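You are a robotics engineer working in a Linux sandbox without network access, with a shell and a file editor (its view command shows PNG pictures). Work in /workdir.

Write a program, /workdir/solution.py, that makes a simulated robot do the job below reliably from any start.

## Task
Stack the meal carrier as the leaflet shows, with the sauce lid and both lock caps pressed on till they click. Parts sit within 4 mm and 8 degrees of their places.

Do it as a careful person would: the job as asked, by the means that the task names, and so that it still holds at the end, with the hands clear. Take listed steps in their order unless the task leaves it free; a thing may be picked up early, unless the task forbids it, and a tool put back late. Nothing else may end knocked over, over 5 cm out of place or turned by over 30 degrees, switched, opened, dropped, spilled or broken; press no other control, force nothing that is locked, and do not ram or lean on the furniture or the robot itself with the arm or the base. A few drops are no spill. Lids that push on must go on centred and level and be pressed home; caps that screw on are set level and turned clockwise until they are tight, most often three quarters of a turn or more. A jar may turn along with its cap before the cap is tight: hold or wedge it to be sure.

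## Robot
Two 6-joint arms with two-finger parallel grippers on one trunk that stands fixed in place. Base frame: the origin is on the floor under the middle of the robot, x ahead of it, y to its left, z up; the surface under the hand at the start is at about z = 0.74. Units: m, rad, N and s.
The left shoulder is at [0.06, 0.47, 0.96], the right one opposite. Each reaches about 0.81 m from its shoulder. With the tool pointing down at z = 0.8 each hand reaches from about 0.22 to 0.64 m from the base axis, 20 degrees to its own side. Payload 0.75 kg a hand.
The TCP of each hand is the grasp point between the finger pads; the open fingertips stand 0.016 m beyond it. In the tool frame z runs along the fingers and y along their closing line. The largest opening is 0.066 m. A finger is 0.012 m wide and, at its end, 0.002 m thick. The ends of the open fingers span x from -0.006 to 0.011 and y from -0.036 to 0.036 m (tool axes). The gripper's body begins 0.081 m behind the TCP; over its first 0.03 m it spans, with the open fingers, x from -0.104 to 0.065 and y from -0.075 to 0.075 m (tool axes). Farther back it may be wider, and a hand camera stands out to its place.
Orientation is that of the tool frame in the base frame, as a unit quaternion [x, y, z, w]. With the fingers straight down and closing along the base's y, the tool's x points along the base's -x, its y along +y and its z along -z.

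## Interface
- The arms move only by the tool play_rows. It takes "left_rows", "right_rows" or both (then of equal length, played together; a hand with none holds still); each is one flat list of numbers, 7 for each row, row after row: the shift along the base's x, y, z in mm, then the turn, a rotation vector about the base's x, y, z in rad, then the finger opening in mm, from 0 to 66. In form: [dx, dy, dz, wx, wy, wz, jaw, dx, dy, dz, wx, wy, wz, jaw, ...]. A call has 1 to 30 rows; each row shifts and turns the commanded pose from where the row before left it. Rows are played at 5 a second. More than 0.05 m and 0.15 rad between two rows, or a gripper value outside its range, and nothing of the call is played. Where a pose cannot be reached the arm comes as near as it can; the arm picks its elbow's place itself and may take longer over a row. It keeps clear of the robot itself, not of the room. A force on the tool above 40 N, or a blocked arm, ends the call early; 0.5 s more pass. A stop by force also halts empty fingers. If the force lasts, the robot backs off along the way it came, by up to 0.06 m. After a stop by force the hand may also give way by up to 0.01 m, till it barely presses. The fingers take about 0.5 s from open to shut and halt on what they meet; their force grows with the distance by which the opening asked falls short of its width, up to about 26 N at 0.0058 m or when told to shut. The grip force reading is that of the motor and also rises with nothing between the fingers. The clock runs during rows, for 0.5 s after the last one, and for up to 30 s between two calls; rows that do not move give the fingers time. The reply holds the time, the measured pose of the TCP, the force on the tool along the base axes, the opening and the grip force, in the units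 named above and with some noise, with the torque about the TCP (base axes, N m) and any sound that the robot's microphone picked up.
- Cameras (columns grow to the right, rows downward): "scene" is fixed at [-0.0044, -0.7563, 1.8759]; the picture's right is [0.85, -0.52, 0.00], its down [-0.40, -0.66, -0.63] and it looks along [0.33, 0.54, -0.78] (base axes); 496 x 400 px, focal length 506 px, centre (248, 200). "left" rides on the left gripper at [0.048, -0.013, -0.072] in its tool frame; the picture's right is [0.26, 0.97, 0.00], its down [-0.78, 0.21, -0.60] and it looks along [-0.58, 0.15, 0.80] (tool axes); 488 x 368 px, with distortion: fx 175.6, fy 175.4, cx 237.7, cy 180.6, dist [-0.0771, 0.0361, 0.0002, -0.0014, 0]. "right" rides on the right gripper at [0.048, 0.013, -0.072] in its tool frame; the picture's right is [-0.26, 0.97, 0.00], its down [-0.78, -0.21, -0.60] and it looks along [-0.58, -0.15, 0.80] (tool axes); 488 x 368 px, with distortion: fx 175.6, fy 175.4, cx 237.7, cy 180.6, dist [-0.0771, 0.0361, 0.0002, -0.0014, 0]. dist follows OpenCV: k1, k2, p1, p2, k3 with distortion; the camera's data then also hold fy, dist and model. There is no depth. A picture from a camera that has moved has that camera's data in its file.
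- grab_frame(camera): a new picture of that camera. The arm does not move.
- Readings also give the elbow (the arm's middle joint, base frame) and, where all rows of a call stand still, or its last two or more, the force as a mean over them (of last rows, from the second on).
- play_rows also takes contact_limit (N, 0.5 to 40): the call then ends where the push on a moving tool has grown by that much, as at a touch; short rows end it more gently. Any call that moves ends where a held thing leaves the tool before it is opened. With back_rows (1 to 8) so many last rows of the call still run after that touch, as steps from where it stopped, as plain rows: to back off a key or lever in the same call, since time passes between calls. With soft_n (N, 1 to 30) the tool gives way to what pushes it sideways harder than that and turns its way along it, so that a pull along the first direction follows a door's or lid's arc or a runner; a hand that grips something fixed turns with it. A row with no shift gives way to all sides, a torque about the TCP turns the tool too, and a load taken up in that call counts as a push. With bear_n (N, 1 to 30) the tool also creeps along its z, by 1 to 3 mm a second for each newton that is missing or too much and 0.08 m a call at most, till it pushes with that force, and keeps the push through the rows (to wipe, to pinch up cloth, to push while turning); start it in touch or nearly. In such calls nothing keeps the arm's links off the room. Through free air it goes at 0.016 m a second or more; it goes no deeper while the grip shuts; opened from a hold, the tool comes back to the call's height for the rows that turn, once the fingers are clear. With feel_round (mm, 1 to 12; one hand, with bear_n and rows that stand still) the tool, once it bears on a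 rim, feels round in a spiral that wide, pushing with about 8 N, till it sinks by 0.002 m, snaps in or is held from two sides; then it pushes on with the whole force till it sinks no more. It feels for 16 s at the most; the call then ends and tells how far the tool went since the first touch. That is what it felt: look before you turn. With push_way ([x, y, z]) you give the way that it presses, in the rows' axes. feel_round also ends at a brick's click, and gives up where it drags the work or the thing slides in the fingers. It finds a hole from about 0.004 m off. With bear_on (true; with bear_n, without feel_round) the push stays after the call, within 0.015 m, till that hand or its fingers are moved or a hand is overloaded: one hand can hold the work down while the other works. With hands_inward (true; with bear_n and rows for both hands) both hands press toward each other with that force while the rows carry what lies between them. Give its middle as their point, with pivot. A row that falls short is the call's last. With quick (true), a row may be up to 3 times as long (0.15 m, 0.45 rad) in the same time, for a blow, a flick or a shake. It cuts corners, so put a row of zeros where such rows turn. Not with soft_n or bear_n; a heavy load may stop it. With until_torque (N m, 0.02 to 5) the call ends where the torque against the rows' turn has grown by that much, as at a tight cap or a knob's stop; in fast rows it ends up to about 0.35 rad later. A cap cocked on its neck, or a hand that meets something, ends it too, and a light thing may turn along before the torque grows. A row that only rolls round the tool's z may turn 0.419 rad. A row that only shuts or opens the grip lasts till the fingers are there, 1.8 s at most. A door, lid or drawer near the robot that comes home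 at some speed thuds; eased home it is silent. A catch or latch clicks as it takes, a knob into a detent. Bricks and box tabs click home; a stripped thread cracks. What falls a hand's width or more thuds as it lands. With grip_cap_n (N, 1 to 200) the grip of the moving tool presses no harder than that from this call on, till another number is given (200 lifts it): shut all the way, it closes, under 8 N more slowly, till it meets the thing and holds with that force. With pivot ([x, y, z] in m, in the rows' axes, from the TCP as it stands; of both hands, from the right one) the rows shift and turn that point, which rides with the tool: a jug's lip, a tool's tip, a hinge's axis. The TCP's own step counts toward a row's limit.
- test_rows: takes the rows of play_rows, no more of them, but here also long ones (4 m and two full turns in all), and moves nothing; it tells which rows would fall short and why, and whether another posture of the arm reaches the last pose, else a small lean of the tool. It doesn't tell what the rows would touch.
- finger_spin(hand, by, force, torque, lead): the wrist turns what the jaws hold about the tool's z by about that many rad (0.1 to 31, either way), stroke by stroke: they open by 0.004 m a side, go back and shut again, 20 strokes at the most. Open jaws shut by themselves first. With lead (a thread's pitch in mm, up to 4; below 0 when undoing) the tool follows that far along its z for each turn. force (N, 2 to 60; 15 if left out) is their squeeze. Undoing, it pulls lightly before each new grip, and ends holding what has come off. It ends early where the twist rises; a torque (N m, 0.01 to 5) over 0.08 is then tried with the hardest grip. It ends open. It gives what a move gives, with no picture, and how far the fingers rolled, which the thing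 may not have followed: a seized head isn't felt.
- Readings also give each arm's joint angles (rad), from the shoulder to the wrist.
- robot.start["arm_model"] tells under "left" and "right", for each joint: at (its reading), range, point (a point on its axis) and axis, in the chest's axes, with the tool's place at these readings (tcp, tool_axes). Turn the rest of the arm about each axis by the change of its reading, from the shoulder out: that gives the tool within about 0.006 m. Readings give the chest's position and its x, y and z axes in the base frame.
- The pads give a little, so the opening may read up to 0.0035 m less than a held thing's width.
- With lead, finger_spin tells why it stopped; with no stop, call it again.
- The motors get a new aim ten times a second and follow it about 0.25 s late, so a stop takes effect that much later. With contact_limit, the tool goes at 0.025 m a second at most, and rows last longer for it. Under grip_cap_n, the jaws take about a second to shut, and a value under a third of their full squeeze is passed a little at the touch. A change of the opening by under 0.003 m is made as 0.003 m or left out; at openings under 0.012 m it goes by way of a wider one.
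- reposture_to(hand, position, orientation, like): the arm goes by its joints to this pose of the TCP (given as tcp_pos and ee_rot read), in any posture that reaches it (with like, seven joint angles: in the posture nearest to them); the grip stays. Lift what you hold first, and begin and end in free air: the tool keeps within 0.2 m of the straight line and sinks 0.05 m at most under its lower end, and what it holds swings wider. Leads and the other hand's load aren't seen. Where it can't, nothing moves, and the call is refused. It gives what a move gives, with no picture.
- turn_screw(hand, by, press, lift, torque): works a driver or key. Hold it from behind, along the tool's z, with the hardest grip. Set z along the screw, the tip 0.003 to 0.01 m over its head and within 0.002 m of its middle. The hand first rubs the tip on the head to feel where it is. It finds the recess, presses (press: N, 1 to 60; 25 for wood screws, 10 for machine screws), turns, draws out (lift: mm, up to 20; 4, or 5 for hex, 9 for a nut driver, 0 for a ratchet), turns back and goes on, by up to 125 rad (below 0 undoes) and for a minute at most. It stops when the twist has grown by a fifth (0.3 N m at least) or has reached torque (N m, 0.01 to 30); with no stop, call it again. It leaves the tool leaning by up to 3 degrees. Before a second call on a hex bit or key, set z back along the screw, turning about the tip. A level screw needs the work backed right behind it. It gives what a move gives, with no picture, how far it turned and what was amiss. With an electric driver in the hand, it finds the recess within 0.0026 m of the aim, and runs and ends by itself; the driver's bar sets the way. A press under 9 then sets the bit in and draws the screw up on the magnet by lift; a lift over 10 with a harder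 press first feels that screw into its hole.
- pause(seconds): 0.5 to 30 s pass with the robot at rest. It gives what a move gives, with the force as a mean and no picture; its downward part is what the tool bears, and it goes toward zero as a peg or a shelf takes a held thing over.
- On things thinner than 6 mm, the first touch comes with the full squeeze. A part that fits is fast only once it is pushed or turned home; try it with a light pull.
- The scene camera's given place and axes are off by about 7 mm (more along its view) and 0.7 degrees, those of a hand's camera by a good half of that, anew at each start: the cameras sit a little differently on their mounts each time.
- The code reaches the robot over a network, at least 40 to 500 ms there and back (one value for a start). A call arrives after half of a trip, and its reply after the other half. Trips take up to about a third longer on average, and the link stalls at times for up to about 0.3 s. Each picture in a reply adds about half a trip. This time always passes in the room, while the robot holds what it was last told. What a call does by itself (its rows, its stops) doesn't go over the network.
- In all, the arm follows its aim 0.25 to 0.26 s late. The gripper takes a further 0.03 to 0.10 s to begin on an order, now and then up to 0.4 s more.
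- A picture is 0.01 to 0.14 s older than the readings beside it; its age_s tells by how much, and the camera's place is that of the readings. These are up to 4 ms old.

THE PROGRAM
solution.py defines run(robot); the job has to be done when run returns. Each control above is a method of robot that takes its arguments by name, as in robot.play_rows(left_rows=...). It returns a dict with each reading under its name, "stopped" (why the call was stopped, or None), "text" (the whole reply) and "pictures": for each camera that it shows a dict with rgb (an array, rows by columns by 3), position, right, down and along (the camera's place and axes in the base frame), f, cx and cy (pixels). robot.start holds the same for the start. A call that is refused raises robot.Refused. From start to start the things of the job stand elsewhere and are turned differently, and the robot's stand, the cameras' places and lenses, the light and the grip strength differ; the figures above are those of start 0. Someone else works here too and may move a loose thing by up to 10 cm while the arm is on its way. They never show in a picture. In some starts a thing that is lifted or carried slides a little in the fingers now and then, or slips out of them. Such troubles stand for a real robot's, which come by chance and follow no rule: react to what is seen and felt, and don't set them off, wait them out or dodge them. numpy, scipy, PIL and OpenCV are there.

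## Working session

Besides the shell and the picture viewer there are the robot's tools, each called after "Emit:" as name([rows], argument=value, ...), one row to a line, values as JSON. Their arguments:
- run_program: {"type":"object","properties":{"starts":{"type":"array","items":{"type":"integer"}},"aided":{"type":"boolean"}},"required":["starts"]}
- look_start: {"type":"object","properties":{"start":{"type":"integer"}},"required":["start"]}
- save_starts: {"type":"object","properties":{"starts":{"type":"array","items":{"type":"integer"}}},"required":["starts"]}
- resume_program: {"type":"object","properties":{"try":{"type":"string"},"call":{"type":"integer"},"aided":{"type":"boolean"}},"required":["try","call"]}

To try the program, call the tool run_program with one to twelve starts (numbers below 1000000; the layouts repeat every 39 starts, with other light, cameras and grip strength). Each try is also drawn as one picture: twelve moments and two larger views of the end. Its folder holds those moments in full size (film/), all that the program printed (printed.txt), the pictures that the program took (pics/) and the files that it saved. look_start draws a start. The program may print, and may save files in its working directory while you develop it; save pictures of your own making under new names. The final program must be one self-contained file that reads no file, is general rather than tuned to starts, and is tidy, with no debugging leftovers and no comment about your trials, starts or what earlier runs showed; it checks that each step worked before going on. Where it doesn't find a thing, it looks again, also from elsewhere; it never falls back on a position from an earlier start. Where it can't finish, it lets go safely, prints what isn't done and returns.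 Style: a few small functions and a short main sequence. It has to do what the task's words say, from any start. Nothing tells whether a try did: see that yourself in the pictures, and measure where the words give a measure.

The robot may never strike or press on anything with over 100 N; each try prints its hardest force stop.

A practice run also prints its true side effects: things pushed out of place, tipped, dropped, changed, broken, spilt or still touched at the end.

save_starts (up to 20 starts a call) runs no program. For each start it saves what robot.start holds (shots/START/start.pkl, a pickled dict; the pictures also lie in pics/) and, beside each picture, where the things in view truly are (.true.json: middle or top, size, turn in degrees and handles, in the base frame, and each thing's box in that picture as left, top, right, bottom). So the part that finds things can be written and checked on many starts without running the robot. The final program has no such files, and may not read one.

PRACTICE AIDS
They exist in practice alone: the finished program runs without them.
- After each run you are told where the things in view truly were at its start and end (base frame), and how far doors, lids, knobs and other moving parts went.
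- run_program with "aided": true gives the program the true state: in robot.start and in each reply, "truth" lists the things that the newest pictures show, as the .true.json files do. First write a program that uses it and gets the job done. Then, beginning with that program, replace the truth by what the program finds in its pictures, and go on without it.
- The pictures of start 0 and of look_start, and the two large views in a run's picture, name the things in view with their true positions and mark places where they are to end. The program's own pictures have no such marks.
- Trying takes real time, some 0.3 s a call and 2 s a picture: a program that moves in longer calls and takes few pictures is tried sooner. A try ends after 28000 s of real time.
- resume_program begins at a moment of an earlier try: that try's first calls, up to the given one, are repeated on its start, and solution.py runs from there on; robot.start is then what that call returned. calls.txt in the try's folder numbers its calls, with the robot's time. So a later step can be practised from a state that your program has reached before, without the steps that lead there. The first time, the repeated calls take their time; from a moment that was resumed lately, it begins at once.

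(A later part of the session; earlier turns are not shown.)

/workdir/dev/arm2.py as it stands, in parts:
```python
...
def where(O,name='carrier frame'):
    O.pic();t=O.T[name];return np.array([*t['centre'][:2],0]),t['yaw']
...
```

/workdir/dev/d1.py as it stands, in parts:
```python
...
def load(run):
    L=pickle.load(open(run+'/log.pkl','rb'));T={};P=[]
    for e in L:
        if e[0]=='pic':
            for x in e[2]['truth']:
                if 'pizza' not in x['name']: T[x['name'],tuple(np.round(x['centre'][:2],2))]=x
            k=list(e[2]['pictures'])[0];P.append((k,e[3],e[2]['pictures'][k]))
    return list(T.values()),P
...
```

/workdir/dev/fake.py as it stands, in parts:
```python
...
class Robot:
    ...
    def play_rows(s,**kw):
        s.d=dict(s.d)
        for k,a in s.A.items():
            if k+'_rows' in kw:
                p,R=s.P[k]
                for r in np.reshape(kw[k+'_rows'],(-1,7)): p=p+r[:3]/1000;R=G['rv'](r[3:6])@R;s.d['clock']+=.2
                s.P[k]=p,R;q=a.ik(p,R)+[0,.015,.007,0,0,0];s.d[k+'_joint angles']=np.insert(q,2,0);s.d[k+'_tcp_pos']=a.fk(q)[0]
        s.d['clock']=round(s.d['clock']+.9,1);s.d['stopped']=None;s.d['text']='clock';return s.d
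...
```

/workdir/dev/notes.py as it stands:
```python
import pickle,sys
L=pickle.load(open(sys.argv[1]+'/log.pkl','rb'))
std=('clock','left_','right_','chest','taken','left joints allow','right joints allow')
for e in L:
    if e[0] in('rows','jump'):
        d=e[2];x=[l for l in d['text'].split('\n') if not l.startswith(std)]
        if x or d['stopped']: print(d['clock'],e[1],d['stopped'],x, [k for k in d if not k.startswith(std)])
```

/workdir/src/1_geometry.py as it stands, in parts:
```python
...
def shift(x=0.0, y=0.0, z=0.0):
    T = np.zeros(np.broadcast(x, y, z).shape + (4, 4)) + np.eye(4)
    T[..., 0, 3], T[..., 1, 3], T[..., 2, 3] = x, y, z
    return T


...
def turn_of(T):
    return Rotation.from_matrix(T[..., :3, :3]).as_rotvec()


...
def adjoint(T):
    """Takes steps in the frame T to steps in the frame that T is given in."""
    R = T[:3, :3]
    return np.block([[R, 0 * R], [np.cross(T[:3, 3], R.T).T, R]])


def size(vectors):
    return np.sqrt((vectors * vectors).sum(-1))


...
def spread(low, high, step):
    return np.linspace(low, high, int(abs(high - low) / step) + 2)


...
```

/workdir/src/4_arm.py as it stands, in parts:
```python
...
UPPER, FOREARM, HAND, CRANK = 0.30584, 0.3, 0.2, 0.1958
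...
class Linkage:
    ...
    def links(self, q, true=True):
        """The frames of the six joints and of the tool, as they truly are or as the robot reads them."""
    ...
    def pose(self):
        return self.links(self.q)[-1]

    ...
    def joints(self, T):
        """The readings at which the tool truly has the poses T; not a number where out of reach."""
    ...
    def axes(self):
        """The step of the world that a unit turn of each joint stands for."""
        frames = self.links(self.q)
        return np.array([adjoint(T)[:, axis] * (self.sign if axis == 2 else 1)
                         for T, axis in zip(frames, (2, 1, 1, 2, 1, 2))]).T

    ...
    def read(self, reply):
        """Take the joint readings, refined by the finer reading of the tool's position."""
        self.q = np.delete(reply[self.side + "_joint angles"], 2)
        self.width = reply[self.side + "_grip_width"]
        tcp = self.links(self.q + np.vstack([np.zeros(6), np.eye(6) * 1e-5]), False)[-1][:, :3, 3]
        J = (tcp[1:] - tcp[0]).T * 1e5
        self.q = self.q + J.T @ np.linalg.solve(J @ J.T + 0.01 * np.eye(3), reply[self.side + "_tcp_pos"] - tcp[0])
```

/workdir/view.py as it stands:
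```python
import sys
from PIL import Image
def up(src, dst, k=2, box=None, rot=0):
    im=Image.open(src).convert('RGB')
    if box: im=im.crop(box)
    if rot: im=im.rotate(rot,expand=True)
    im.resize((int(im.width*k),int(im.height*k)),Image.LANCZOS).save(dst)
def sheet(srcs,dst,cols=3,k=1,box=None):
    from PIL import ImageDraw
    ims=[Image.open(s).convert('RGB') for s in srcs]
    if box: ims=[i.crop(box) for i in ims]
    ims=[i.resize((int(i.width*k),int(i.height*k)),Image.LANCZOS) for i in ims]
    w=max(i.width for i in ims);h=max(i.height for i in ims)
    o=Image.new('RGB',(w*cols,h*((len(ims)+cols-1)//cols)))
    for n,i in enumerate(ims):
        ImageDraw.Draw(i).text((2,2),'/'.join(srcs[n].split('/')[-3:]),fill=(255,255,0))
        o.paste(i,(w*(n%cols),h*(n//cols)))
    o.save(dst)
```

View /workdir/v/b.png

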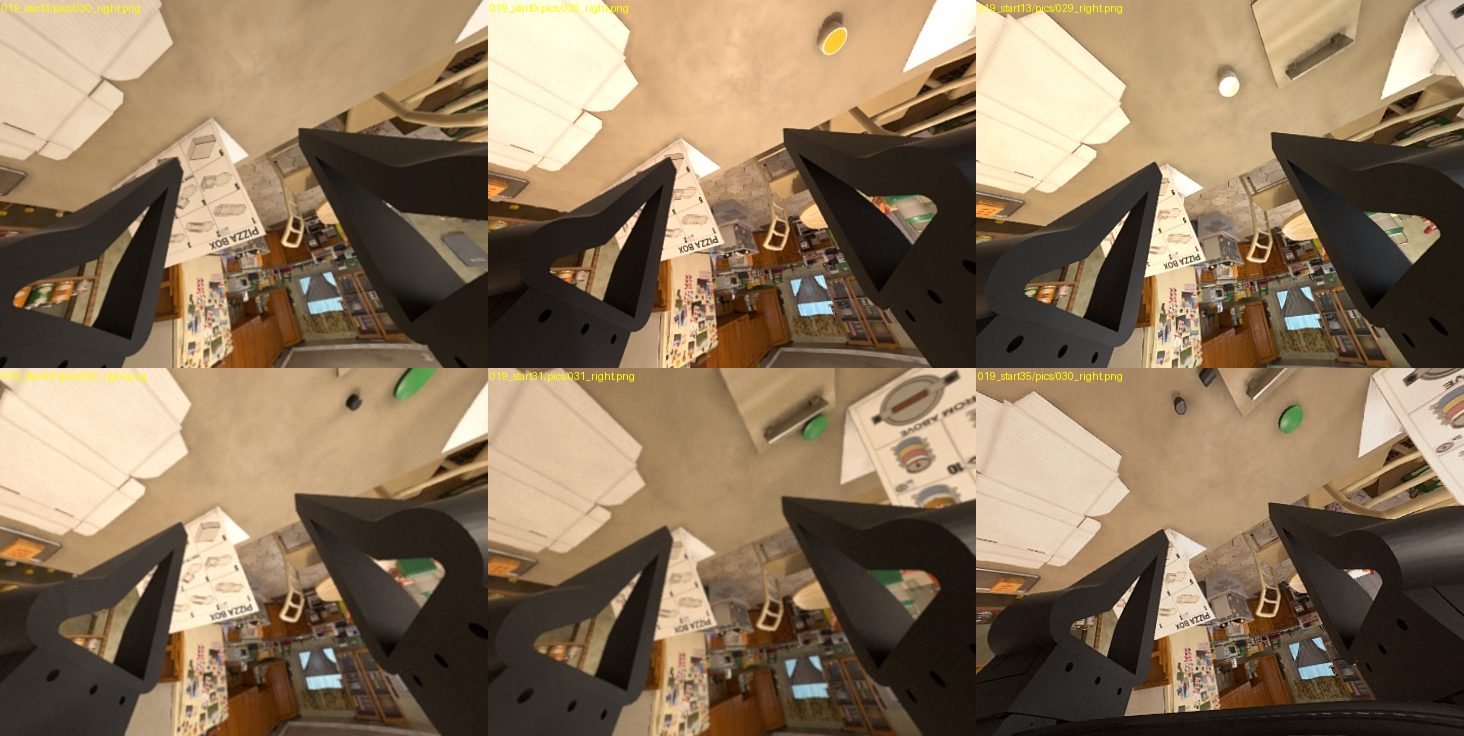

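```bash
cd /workdir; for r in runs/00[4-9]_start0 runs/01[0-8]_start0; do [ -f $r/log.pkl ] && python dev/notes.py $r 2>/dev/null; done | cut -c1-420 | awk '!s[substr($0,12,60)]++' | head -24; cut -c1-200 runs/018_start0/printed.txt | grep -E "push|above|  in|press" | head -44
```

```text
7.5 left None ['left hand out of reach, approached as far as the arm can: row 4 (row 4: the arm is stretched; short by 0.003 m and 0.0 rad)'] ['stopped', 'text', 'left hand out of reach, approached as far as the arm can', 'truth', 'pictures']
10.9 left None ['left hand out of reach, approached as far as the arm can: row 1 (row 1: the arm is stretched; short by 0.026 m and 0.0 rad)'] ['stopped', 'text', 'left hand out of reach, approached as far as the arm can', 'truth', 'pictures']
70.7 right stopped in row 5 (right hand): the held thing left the tool; the commanded pose is now the measured one ['stopped in row 5 (right hand): the held thing left the tool; the commanded pose is now the measured one'] ['stopped', 'text', 'stopped in row 5 (right hand)', 'truth', 'pictures']
251.7 left stopped in row 5 (left hand): the force on the tool changed by as much as was asked; the commanded pose now lies on the row's line, as far along as the tool got ["stopped in row 5 (left hand): the force on the tool changed by as much as was asked; the commanded pose now lies on the row's line, as far along as the tool got"] ['stopped', 'text', 'stopped in row 5 (left hand)', 'truth', 'pictures']
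345.9 right stopped in row 6 (right hand): the force on the tool changed by as much as was asked; the commanded pose now lies on the row's line, as far along as the tool got ["stopped in row 6 (right hand): the force on the tool changed by as much as was asked; the commanded pose now lies on the row's line, as far along as the tool got"] ['stopped', 'text', 'stopped in row 6 (right hand)', 'truth', 'pictures']
411.6 left stopped in row 6 (left hand): the force on the tool changed by as much as was asked; the commanded pose now lies on the row's line, as far along as the tool got ["stopped in row 6 (left hand): the force on the tool changed by as much as was asked; the commanded pose now lies on the row's line, as far along as the tool got"] ['stopped', 'text', 'stopped in row 6 (left hand)', 'truth', 'pictures']
454.4 right stopped in row 5 (right hand): the force on the tool changed by as much as was asked; the commanded pose now lies on the row's line, as far along as the tool got ["stopped in row 5 (right hand): the force on the tool changed by as much as was asked; the commanded pose now lies on the row's line, as far along as the tool got"] ['stopped', 'text', 'stopped in row 5 (right hand)', 'truth', 'pictures']
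366.6 right stopped in row 7 (right hand): the force on the tool changed by as much as was asked; the commanded pose now lies on the row's line, as far along as the tool got ["stopped in row 7 (right hand): the force on the tool changed by as much as was asked; the commanded pose now lies on the row's line, as far along as the tool got"] ['stopped', 'text', 'stopped in row 7 (right hand)', 'truth', 'pictures']
415.0 right None ['the right tool went since the first touch: [-0.0002, 0.0057, -0.0052]'] ['stopped', 'text', 'the right tool went since the first touch', 'truth', 'pictures']
428.6 right stopped in row 2 (right hand): it sank and bears again, or is held from two sides; the commanded pose is now the measured one ['the right tool went since the first touch: [0.0029, 0.0004, -0.0064]', 'stopped in row 2 (right hand): it sank and bears again, or is held from two sides; the commanded pose is now the measured one'] ['stopped', 'text', 'the right tool went since the first touch', 'stopped in row
568.8 right stopped in row 8 (right hand): the force on the tool passed its limit at 41 N (the readings are from after the stop); the commanded pose is now the measured one ['stops so far: 1, the hardest at 41 N', 'stopped in row 8 (right hand): the force on the tool passed its limit at 41 N (the readings are from after the stop); the commanded pose is now the measured one'] ['stopped', 'text', 'stops so far', 'stopp
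574.5 right None ['stops so far: 1, the hardest at 41 N'] ['stopped', 'text', 'stops so far', 'truth', 'pictures']
617.7 left None ['stops so far: 1, the hardest at 41 N'] ['stopped', 'text', 'stops so far', 'truth', 'pictures']
548.3 right None ['heard: snap'] ['stopped', 'text', 'heard', 'truth', 'pictures']
845.3 right None ['heard: snap', 'stops so far: 1, the hardest at 41 N'] ['stopped', 'text', 'heard', 'stops so far', 'truth', 'pictures']
912.2 right None ['heard: thud', 'stops so far: 1, the hardest at 41 N'] ['stopped', 'text', 'heard', 'stops so far', 'truth', 'pictures']
   above [0.004, 0, 0] [([0.437, -0.003, 0.953], 1, [0.942, 0.963])] [0.362, 0.001, 0.839] -3.0
push 1 [ 1.2  1.8 -5.4] [ 0.77  0.86 11.54]
   in [([0.438, -0.001, 0.948], 2, [0.937, 0.959])] [0.362, 0.002, 0.839] -3.0
   above [0, -0.003, 0] [([0.432, -0.007, 0.951], 4, [0.939, 0.962])] [0.362, 0.002, 0.839] -3.0
push 1 [ 1.5  1.6 -5.2] [ 0.41  0.57 11.44]
   in [([0.434, -0.005, 0.948], 2, [0.937, 0.959])] [0.362, 0.002, 0.839] -3.0
   above [0, 0.002, 0] [([0.433, -0.001, 0.955], 2, [0.944, 0.966])] [0.363, 0.001, 0.839] -3.0
push 1 [  0.9  -1.5 -15.1] [2.18 1.7  2.08]
   in [([0.433, -0.003, 0.938], 3, [0.926, 0.949])] [0.363, 0.001, 0.839] -3.0
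   above [0, 0, 0] [([0.432, -0.003, 0.953], 3, [0.942, 0.965])] [0.363, 0.001, 0.839] -4.0
push 1 [  0.9  -0.4 -13.9] [3.18 3.48 1.82]
   in [([0.433, -0.004, 0.939], 2, [0.928, 0.95])] [0.363, 0.001, 0.839] -4.0
push 5 [  0.6  -0.8 -16.7] [2.93 3.18 7.33]
   press [([0.433, -0.004, 0.936], 1, [0.926, 0.947])] [0.363, 0.001, 0.839] -4.0
push 9 [  0.7  -0.9 -17.7] [ 3.15  3.84 12.79]
   press [([0.434, -0.004, 0.935], 0, [0.925, 0.946])] [0.363, 0.001, 0.839] -4.0
push 13 [  0.6  -1.3 -17.9] [ 4.02  4.37 15.07]
   press [([0.434, -0.004, 0.935], 0, [0.925, 0.946])] [0.363, 0.001, 0.839] -4.0
push 18 [ -1.2  -4.1 -24.6] [ 4.98  5.63 17.03]
   press [([0.434, -0.005, 0.935], 0, [0.925, 0.946])] [0.363, 0.0, 0.839] -4.0
push 0 [ -2.   -3.4 -24.3] [-1.53 -2.22 -7.82]
   above [-0.002, 0, 0] [([0.435, 0.0, 0.935], 0, [0.925, 0.946]), ([0.289, 0.005, 0.948], 1, [0.937, 0.959])] [0.364, 0.002, 0.839] -2.0
push 1 [ 0.8  2.1 -5.4] [-1.11 -1.39 14.1 ]
   in [([0.435, 0.0, 0.935], 0, [0.925, 0.946]), ([0.29, 0.008, 0.948], 3, [0.937, 0.959])] [0.364, 0.002, 0.839] -2.0
push 5 [ 0.8  2.5 -5.7] [ 0.26  0.76 17.41]
   press [([0.435, 0.0, 0.935], 0, [0.925, 0.946]), ([0.29, 0.008, 0.948], 3, [0.936, 0.959])] [0.364, 0.002, 0.839] -2.0
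push 9 [-0.2  1.6 -6.7] [ 1.79  3.7  19.35]
   press [([0.435, 0.0, 0.935], 0, [0.925, 0.946]), ([0.289, 0.007, 0.947], 3, [0.936, 0.959])] [0.364, 0.002, 0.839] -2.0
push 13 [ -1.   -8.1 -24.6] [ 0.24 -0.52 14.27]
   press [([0.435, 0.0, 0.935], 0, [0.925, 0.946]), ([0.286, -0.008, 0.94], 45, [0.924, 0.956])] [0.364, 0.002, 0.839] -2.0
push 18 [ -1.1  -8.8 -25.4] [ 0.57 -0.95 20.32]
   press [([0.435, 0.0, 0.935], 0, [0.925, 0.946]), ([0.285, -0.008, 0.94], 45, [0.924, 0.956])] [0.364, 0.002, 0.839] -2.0
push 0 [  0.2  -3.3 -21.7] [-0.01 -0.3  -0.53]
```

```bash
cd /workdir; python - <<'E'
import pickle,numpy as np
np.set_printoptions(precision=0,suppress=True,linewidth=200)
for r in ('011','013','014','015','016','018'):
    L=[e for e in pickle.load(open(f'runs/{r}_start0/log.pkl','rb')) if e[0]=='rows']
    for i,e in enumerate(L):
        if len(e)>6 and e[6]:
            same=[x for x in L if x[1]==e[1]];k=[j for j,x in enumerate(same) if x is e][0]
            f=lambda x:'%s/%s'%(((x[3]-x[5])*1e3)[1:3],np.sign((x[5]-x[4]).round(3))[1:3])
            print(r,e[2]['clock'],str(e[2]['stopped'])[29:60],'before',*[f(x) for x in same[max(k-3,0):k]],'after',*[f(x) for x in same[k+1:k+7]])
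E
```

```text
011 251.7  the force on the tool changed  before [-47.   6.]/[-1. -1.] [-17.   6.]/[1. 1.] [-11.   4.]/[1. 1.] after [-21.  -1.]/[ 1. -1.] [-43.  -7.]/[-1. -1.] [-34.  11.]/[-1.  1.]
013 345.9 : the force on the tool changed before [-28.   1.]/[-1. -1.] [-0. -4.]/[ 1. -1.] [1. 8.]/[1. 1.] after [-20.  -5.]/[0. 0.] [-43.   2.]/[-1.  1.] [-21.  -0.]/[-1.  1.] [-8.  9.]/[1. 1.] [-19. -12.]/[-1. -1.] [-12.   7.]/[1. 1.]
013 411.6  the force on the tool changed  before [-31. -23.]/[ 1. -1.] [-10.  -5.]/[1. 1.] [ -3. -11.]/[1. 1.] after [-20.  -5.]/[0. 0.] [-35. -12.]/[-1. -1.] [-31.   1.]/[-1.  1.] [-3. -0.]/[1. 1.]
013 454.4 : the force on the tool changed before [-8. -4.]/[0. 1.] [-8. -4.]/[0. 0.] [-8. -7.]/[0. 1.] after [-18.  -6.]/[-1.  1.] [-41.   7.]/[-1.  1.] [-37.  13.]/[-1.  1.] [-13.  -9.]/[1. 1.] [-10.  -3.]/[1. 1.] [-10.  -5.]/[1. 1.]
014 366.6 : the force on the tool changed before [-44. -27.]/[-1.  0.] [-43. -26.]/[-1. -1.] [-42. -24.]/[-1. -1.] after [-41.   1.]/[-1.  1.] [-40.   1.]/[-1.  1.] [-39.   1.]/[0. 0.] [-39.   0.]/[0. 0.] [-37.  -3.]/[-1.  1.] [-8. -2.]/[1. 1.]
014 385.9 : the force on the tool changed before [-41. -18.]/[-1. -1.] [-40. -17.]/[-1. -1.] [-40. -16.]/[-1. -1.] after [-44. -12.]/[-1. -1.] [-40. -10.]/[-1. -1.] [-37. -10.]/[-1.  0.] [-35. -10.]/[-1.  0.] [-34. -11.]/[-1.  1.] [-33. -11.]/[-1.  0.]
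014 415.0  before [-34. -11.]/[-1.  1.] [-33. -11.]/[-1.  0.] [-8. -1.]/[1. 1.] after [-43.  -4.]/[-1.  1.] [-47.  -6.]/[-1.  1.] [-51.  -7.]/[-1.  0.] [-46.  -9.]/[-1.  1.] [-47.  -9.]/[ 0. -1.] [-17. -22.]/[1. 0.]
014 428.6 : it sank and bears again, or i before [-46.  -9.]/[-1.  1.] [-47.  -9.]/[ 0. -1.] [-17. -22.]/[1. 0.] after
015 491.4 : the force on the tool changed before [-23.  12.]/[1. 1.] [-52. -10.]/[-1. -1.] [-51.  -6.]/[-1. -1.] after [-20.  -5.]/[0. 0.] [-36.  -7.]/[-1.  1.] [-35.   8.]/[-1.  1.] [-10.  -8.]/[1. 1.] [ -3. -10.]/[1. 1.] [ -7. -11.]/[1. 1.]
016 536.0 : the force on the tool changed before [-47.  -5.]/[-1.  1.] [-48.  -7.]/[-1.  1.] [-47.  -7.]/[-1.  0.] after [ -6. -19.]/[ 1. -1.] [ -7. -17.]/[ 1. -1.] [-10. -11.]/[ 1. -1.] [ 6. 13.]/[1. 1.] [-40.   6.]/[-1.  0.] [-38.   3.]/[-1.  1.]
016 543.1 : the force on the tool changed before [ -6. -19.]/[ 1. -1.] [ -7. -17.]/[ 1. -1.] [-10. -11.]/[ 1. -1.] after [-40.   6.]/[-1.  0.] [-38.   3.]/[-1.  1.] [-36.   2.]/[-1.  1.] [-35.   2.]/[-1.  0.] [-36.   3.]/[ 0. -1.] [-2. 21.]/[1. 1.]
016 553.3 : the force on the tool changed before [-36.   2.]/[-1.  1.] [-35.   2.]/[-1.  0.] [-36.   3.]/[ 0. -1.] after [12. 16.]/[0. 1.] [21. 21.]/[1. 1.] [23. 22.]/[1. 1.] [38. 26.]/[0. 1.] [62. 30.]/[-1.  1.] [-15.  -1.]/[-1. -1.]
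016 568.8 : the force on the tool passed  before [21. 21.]/[1. 1.] [23. 22.]/[1. 1.] [38. 26.]/[0. 1.] after [-15.  -1.]/[-1. -1.] [-38. -20.]/[-1.  1.] [-34.   1.]/[-1.  1.] [-35.  11.]/[-1.  1.] [-14.  12.]/[1. 1.] [-14.   9.]/[0. 1.]
```

```bash
cd /workdir; mkdir -p old && cp -r src old/src_v0 && python - <<'E'
import re
p='src/4_arm.py';s=open(p).read()
s+='''

STIFFNESS = np.array([43, 265, 227, 10.4, 37, 10.4])     # of the joints, in N m / rad
FRICTION = np.array([2, 14, 7, 1.5, 2, 1.5]) * 1e-3      # by how much a moving joint trails its aim
SAG = np.array([0, 22, 5, 0, 0, 0]) * 1e-3
LOWEST = np.array([-2.2, -1.2, CRANK + 0.2, -2.6, 0.26, -2.87])
HIGHEST = np.array([2.2, 1.15, 2.7, 2.6, 2.08, 2.87])


class Trouble(Exception):
    """A step did not work out."""


class Arm(Linkage):
    """Moves one arm, making up for the sag and the friction of its joints."""

    def __init__(self, robot, belief, side):
        super().__init__(belief, side)
        self.robot, self.jaw, self.held, self.heard = robot, 66, None, ""
        self.read(robot.start)
        self.sag, self.aim = SAG.copy(), self.q - SAG

    def strain(self, q):
        """The cost of postures: it rises toward the joints' limits and is infinite beyond them."""
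        room = np.minimum(q - LOWEST, HIGHEST - q)
        return np.where(room > 0, np.exp(-abs(room) / 0.17), np.inf).sum(-1) * 2

    def play(self, aims, rest=1, **options):
        """Send joint aims as rows. Tells whether all of them were played."""
        aims = [self.aim, *aims]
        T = self.links(np.array(aims + aims[-1:] * rest), False)[-1]
        rows = np.c_[np.diff(T[:, :3, 3], axis=0) / MM, turn_of(T[1:] @ inv(T[:-1])), np.full(len(T) - 1, self.jaw)]
        self.aim = aims[-1]
        for chunk in np.array_split(rows, (len(rows) + 29) // 30):
            reply = self.robot.play_rows(**{self.side + "_rows": chunk.ravel().tolist()}, **options)
            self.read(reply)
            self.heard += str(reply.get("heard", ""))
            if reply["stopped"] or "out of reach" in reply["text"]:
                self.sag, self.aim = SAG.copy(), self.q - SAG
                if "left the tool" in str(reply["stopped"]):
                    raise Trouble("it slipped out of the fingers")
                return False
        return True

    def follow(self, path, stride=0.045, touching=False, **options):
        """Go through these joint readings, at most `stride` metres a row."""
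        aims, last, lead = [self.aim], self.q, self.aim - self.q + self.sag
        for q in path:
            moving = abs(q - last) > 0.0006
            lead = np.where(moving, np.sign(q - last) * FRICTION, lead)
            aim, last = np.where(moving | (len(path) > 1), q - self.sag + lead, aims[-1]), q
            T = self.links(np.linspace(aims[-1], aim, 21), False)[-1]
            rows = 20 * max(size(np.diff(T[:, :3, 3], axis=0)).max() / stride, size(turn_of(T[1:] @ inv(T[:-1]))).max() / 0.14)
            aims += list(np.linspace(aims[-1], aim, int(rows) + 2)[1:])
        played = self.play(aims[1:], **options)
        if played and not touching:
            self.sag += np.where(moving, 0.6 * (self.q - last), 0)
        return played

    def line(self, T, stride=0.015, **options):
        """Take the tool straight to the pose T."""
        start = self.pose()
        shares = spread(0, 1, stride / (size(T[:3, 3] - start[:3, 3]) + 1e-9))[1:, None]
        poses = pose(turn=shares * turn_of(T @ inv(start))) @ start
        poses[:, :3, 3] = start[:3, 3] + shares * (T[:3, 3] - start[:3, 3])
        path = self.joints(poses)
        if not (abs(np.diff(np.vstack([self.q, path]), axis=0)) < 1).all():
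            raise Trouble("out of reach")
        return self.follow(path, **options)

    def tool_jacobian(self):
        """How the tool turns and how its tip shifts with each joint."""
        return adjoint(shift(*-self.pose()[:3, 3])) @ self.axes()

    def home_in(self, T, tolerance):
        """Nudge the tool to the pose T, sparing the two joints that stick the most."""
        weights = 1 / np.array([0.008, 0.008, 0.006, 0.0003, 0.0003, 0.001])
        for _ in range(7):
            error = np.r_[turn_of(T @ inv(self.pose())), T[:3, 3] - self.pose()[:3, 3]]
            if size(error * [0.03, 0.03, 0.04, 1, 1, 0.4]) < tolerance:
                break
            J, choices = self.tool_jacobian() * weights[:, None], []
            for spared, cost in (([1, 2], 0), ([2], 4), ([1], 5), ([], 9)):
                step = np.linalg.pinv(J * ~np.isin(range(6), spared), 1e-9) @ (error * weights)
                choices.append((cost + size(J @ step - error * weights) ** 2 + size(step / 0.1) ** 2, step))
            self.follow([self.q + min(choices, key=lambda choice: choice[0])[1].clip(-0.2, 0.2)])

    def press(self, T, force):
        """Go toward the pose T, and push down with this force on arriving there."""
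        q = self.joints(T)
        if np.isnan(q).any():
            raise Trouble("out of reach")
        push = -force * self.tool_jacobian()[5] / STIFFNESS
        aim = q - self.sag + push + np.clip(push + q - self.q, -FRICTION, FRICTION)
        self.play(list(np.linspace(self.aim, aim, 6)[1:]), rest=2)

    def grip(self, jaw):
        self.jaw = jaw
        self.play([], rest=3)
'''
open(p,'w').write(s)
E
python - <<'E'
import cv2,glob
from view import sheet
import os
os.chdir('/workdir')
print([ (r,len(glob.glob(r+'/pics/*.png'))) for r in sorted(glob.glob('runs/01[0-8]*'))])
f=sorted(glob.glob('runs/012_start0/pics/*.png'));print(f)
sheet(f[-9:],'v/b.png',cols=3)
E
```

```text
[('runs/010_start0', 10), ('runs/011_start0', 18), ('runs/012_start0', 14), ('runs/013_start0', 21), ('runs/014_start0', 14), ('runs/015_start0', 24), ('runs/016_start0', 35), ('runs/017_start0', 11), ('runs/018_start0', 29)]
['runs/012_start0/pics/200_right.png', 'runs/012_start0/pics/201_right.png', 'runs/012_start0/pics/205_left.png', 'runs/012_start0/pics/214_right.png', 'runs/012_start0/pics/219_left.png', 'runs/012_start0/pics/227_left.png', 'runs/012_start0/pics/230_right.png', 'runs/012_start0/pics/231_left.png', 'runs/012_start0/pics/233_left.png', 'runs/012_start0/pics/236_left.png', 'runs/012_start0/pics/238_left.png', 'runs/012_start0/pics/240_left.png', 'runs/012_start0/pics/241_right.png', 'runs/012_start0/pics/244_left.png']
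```

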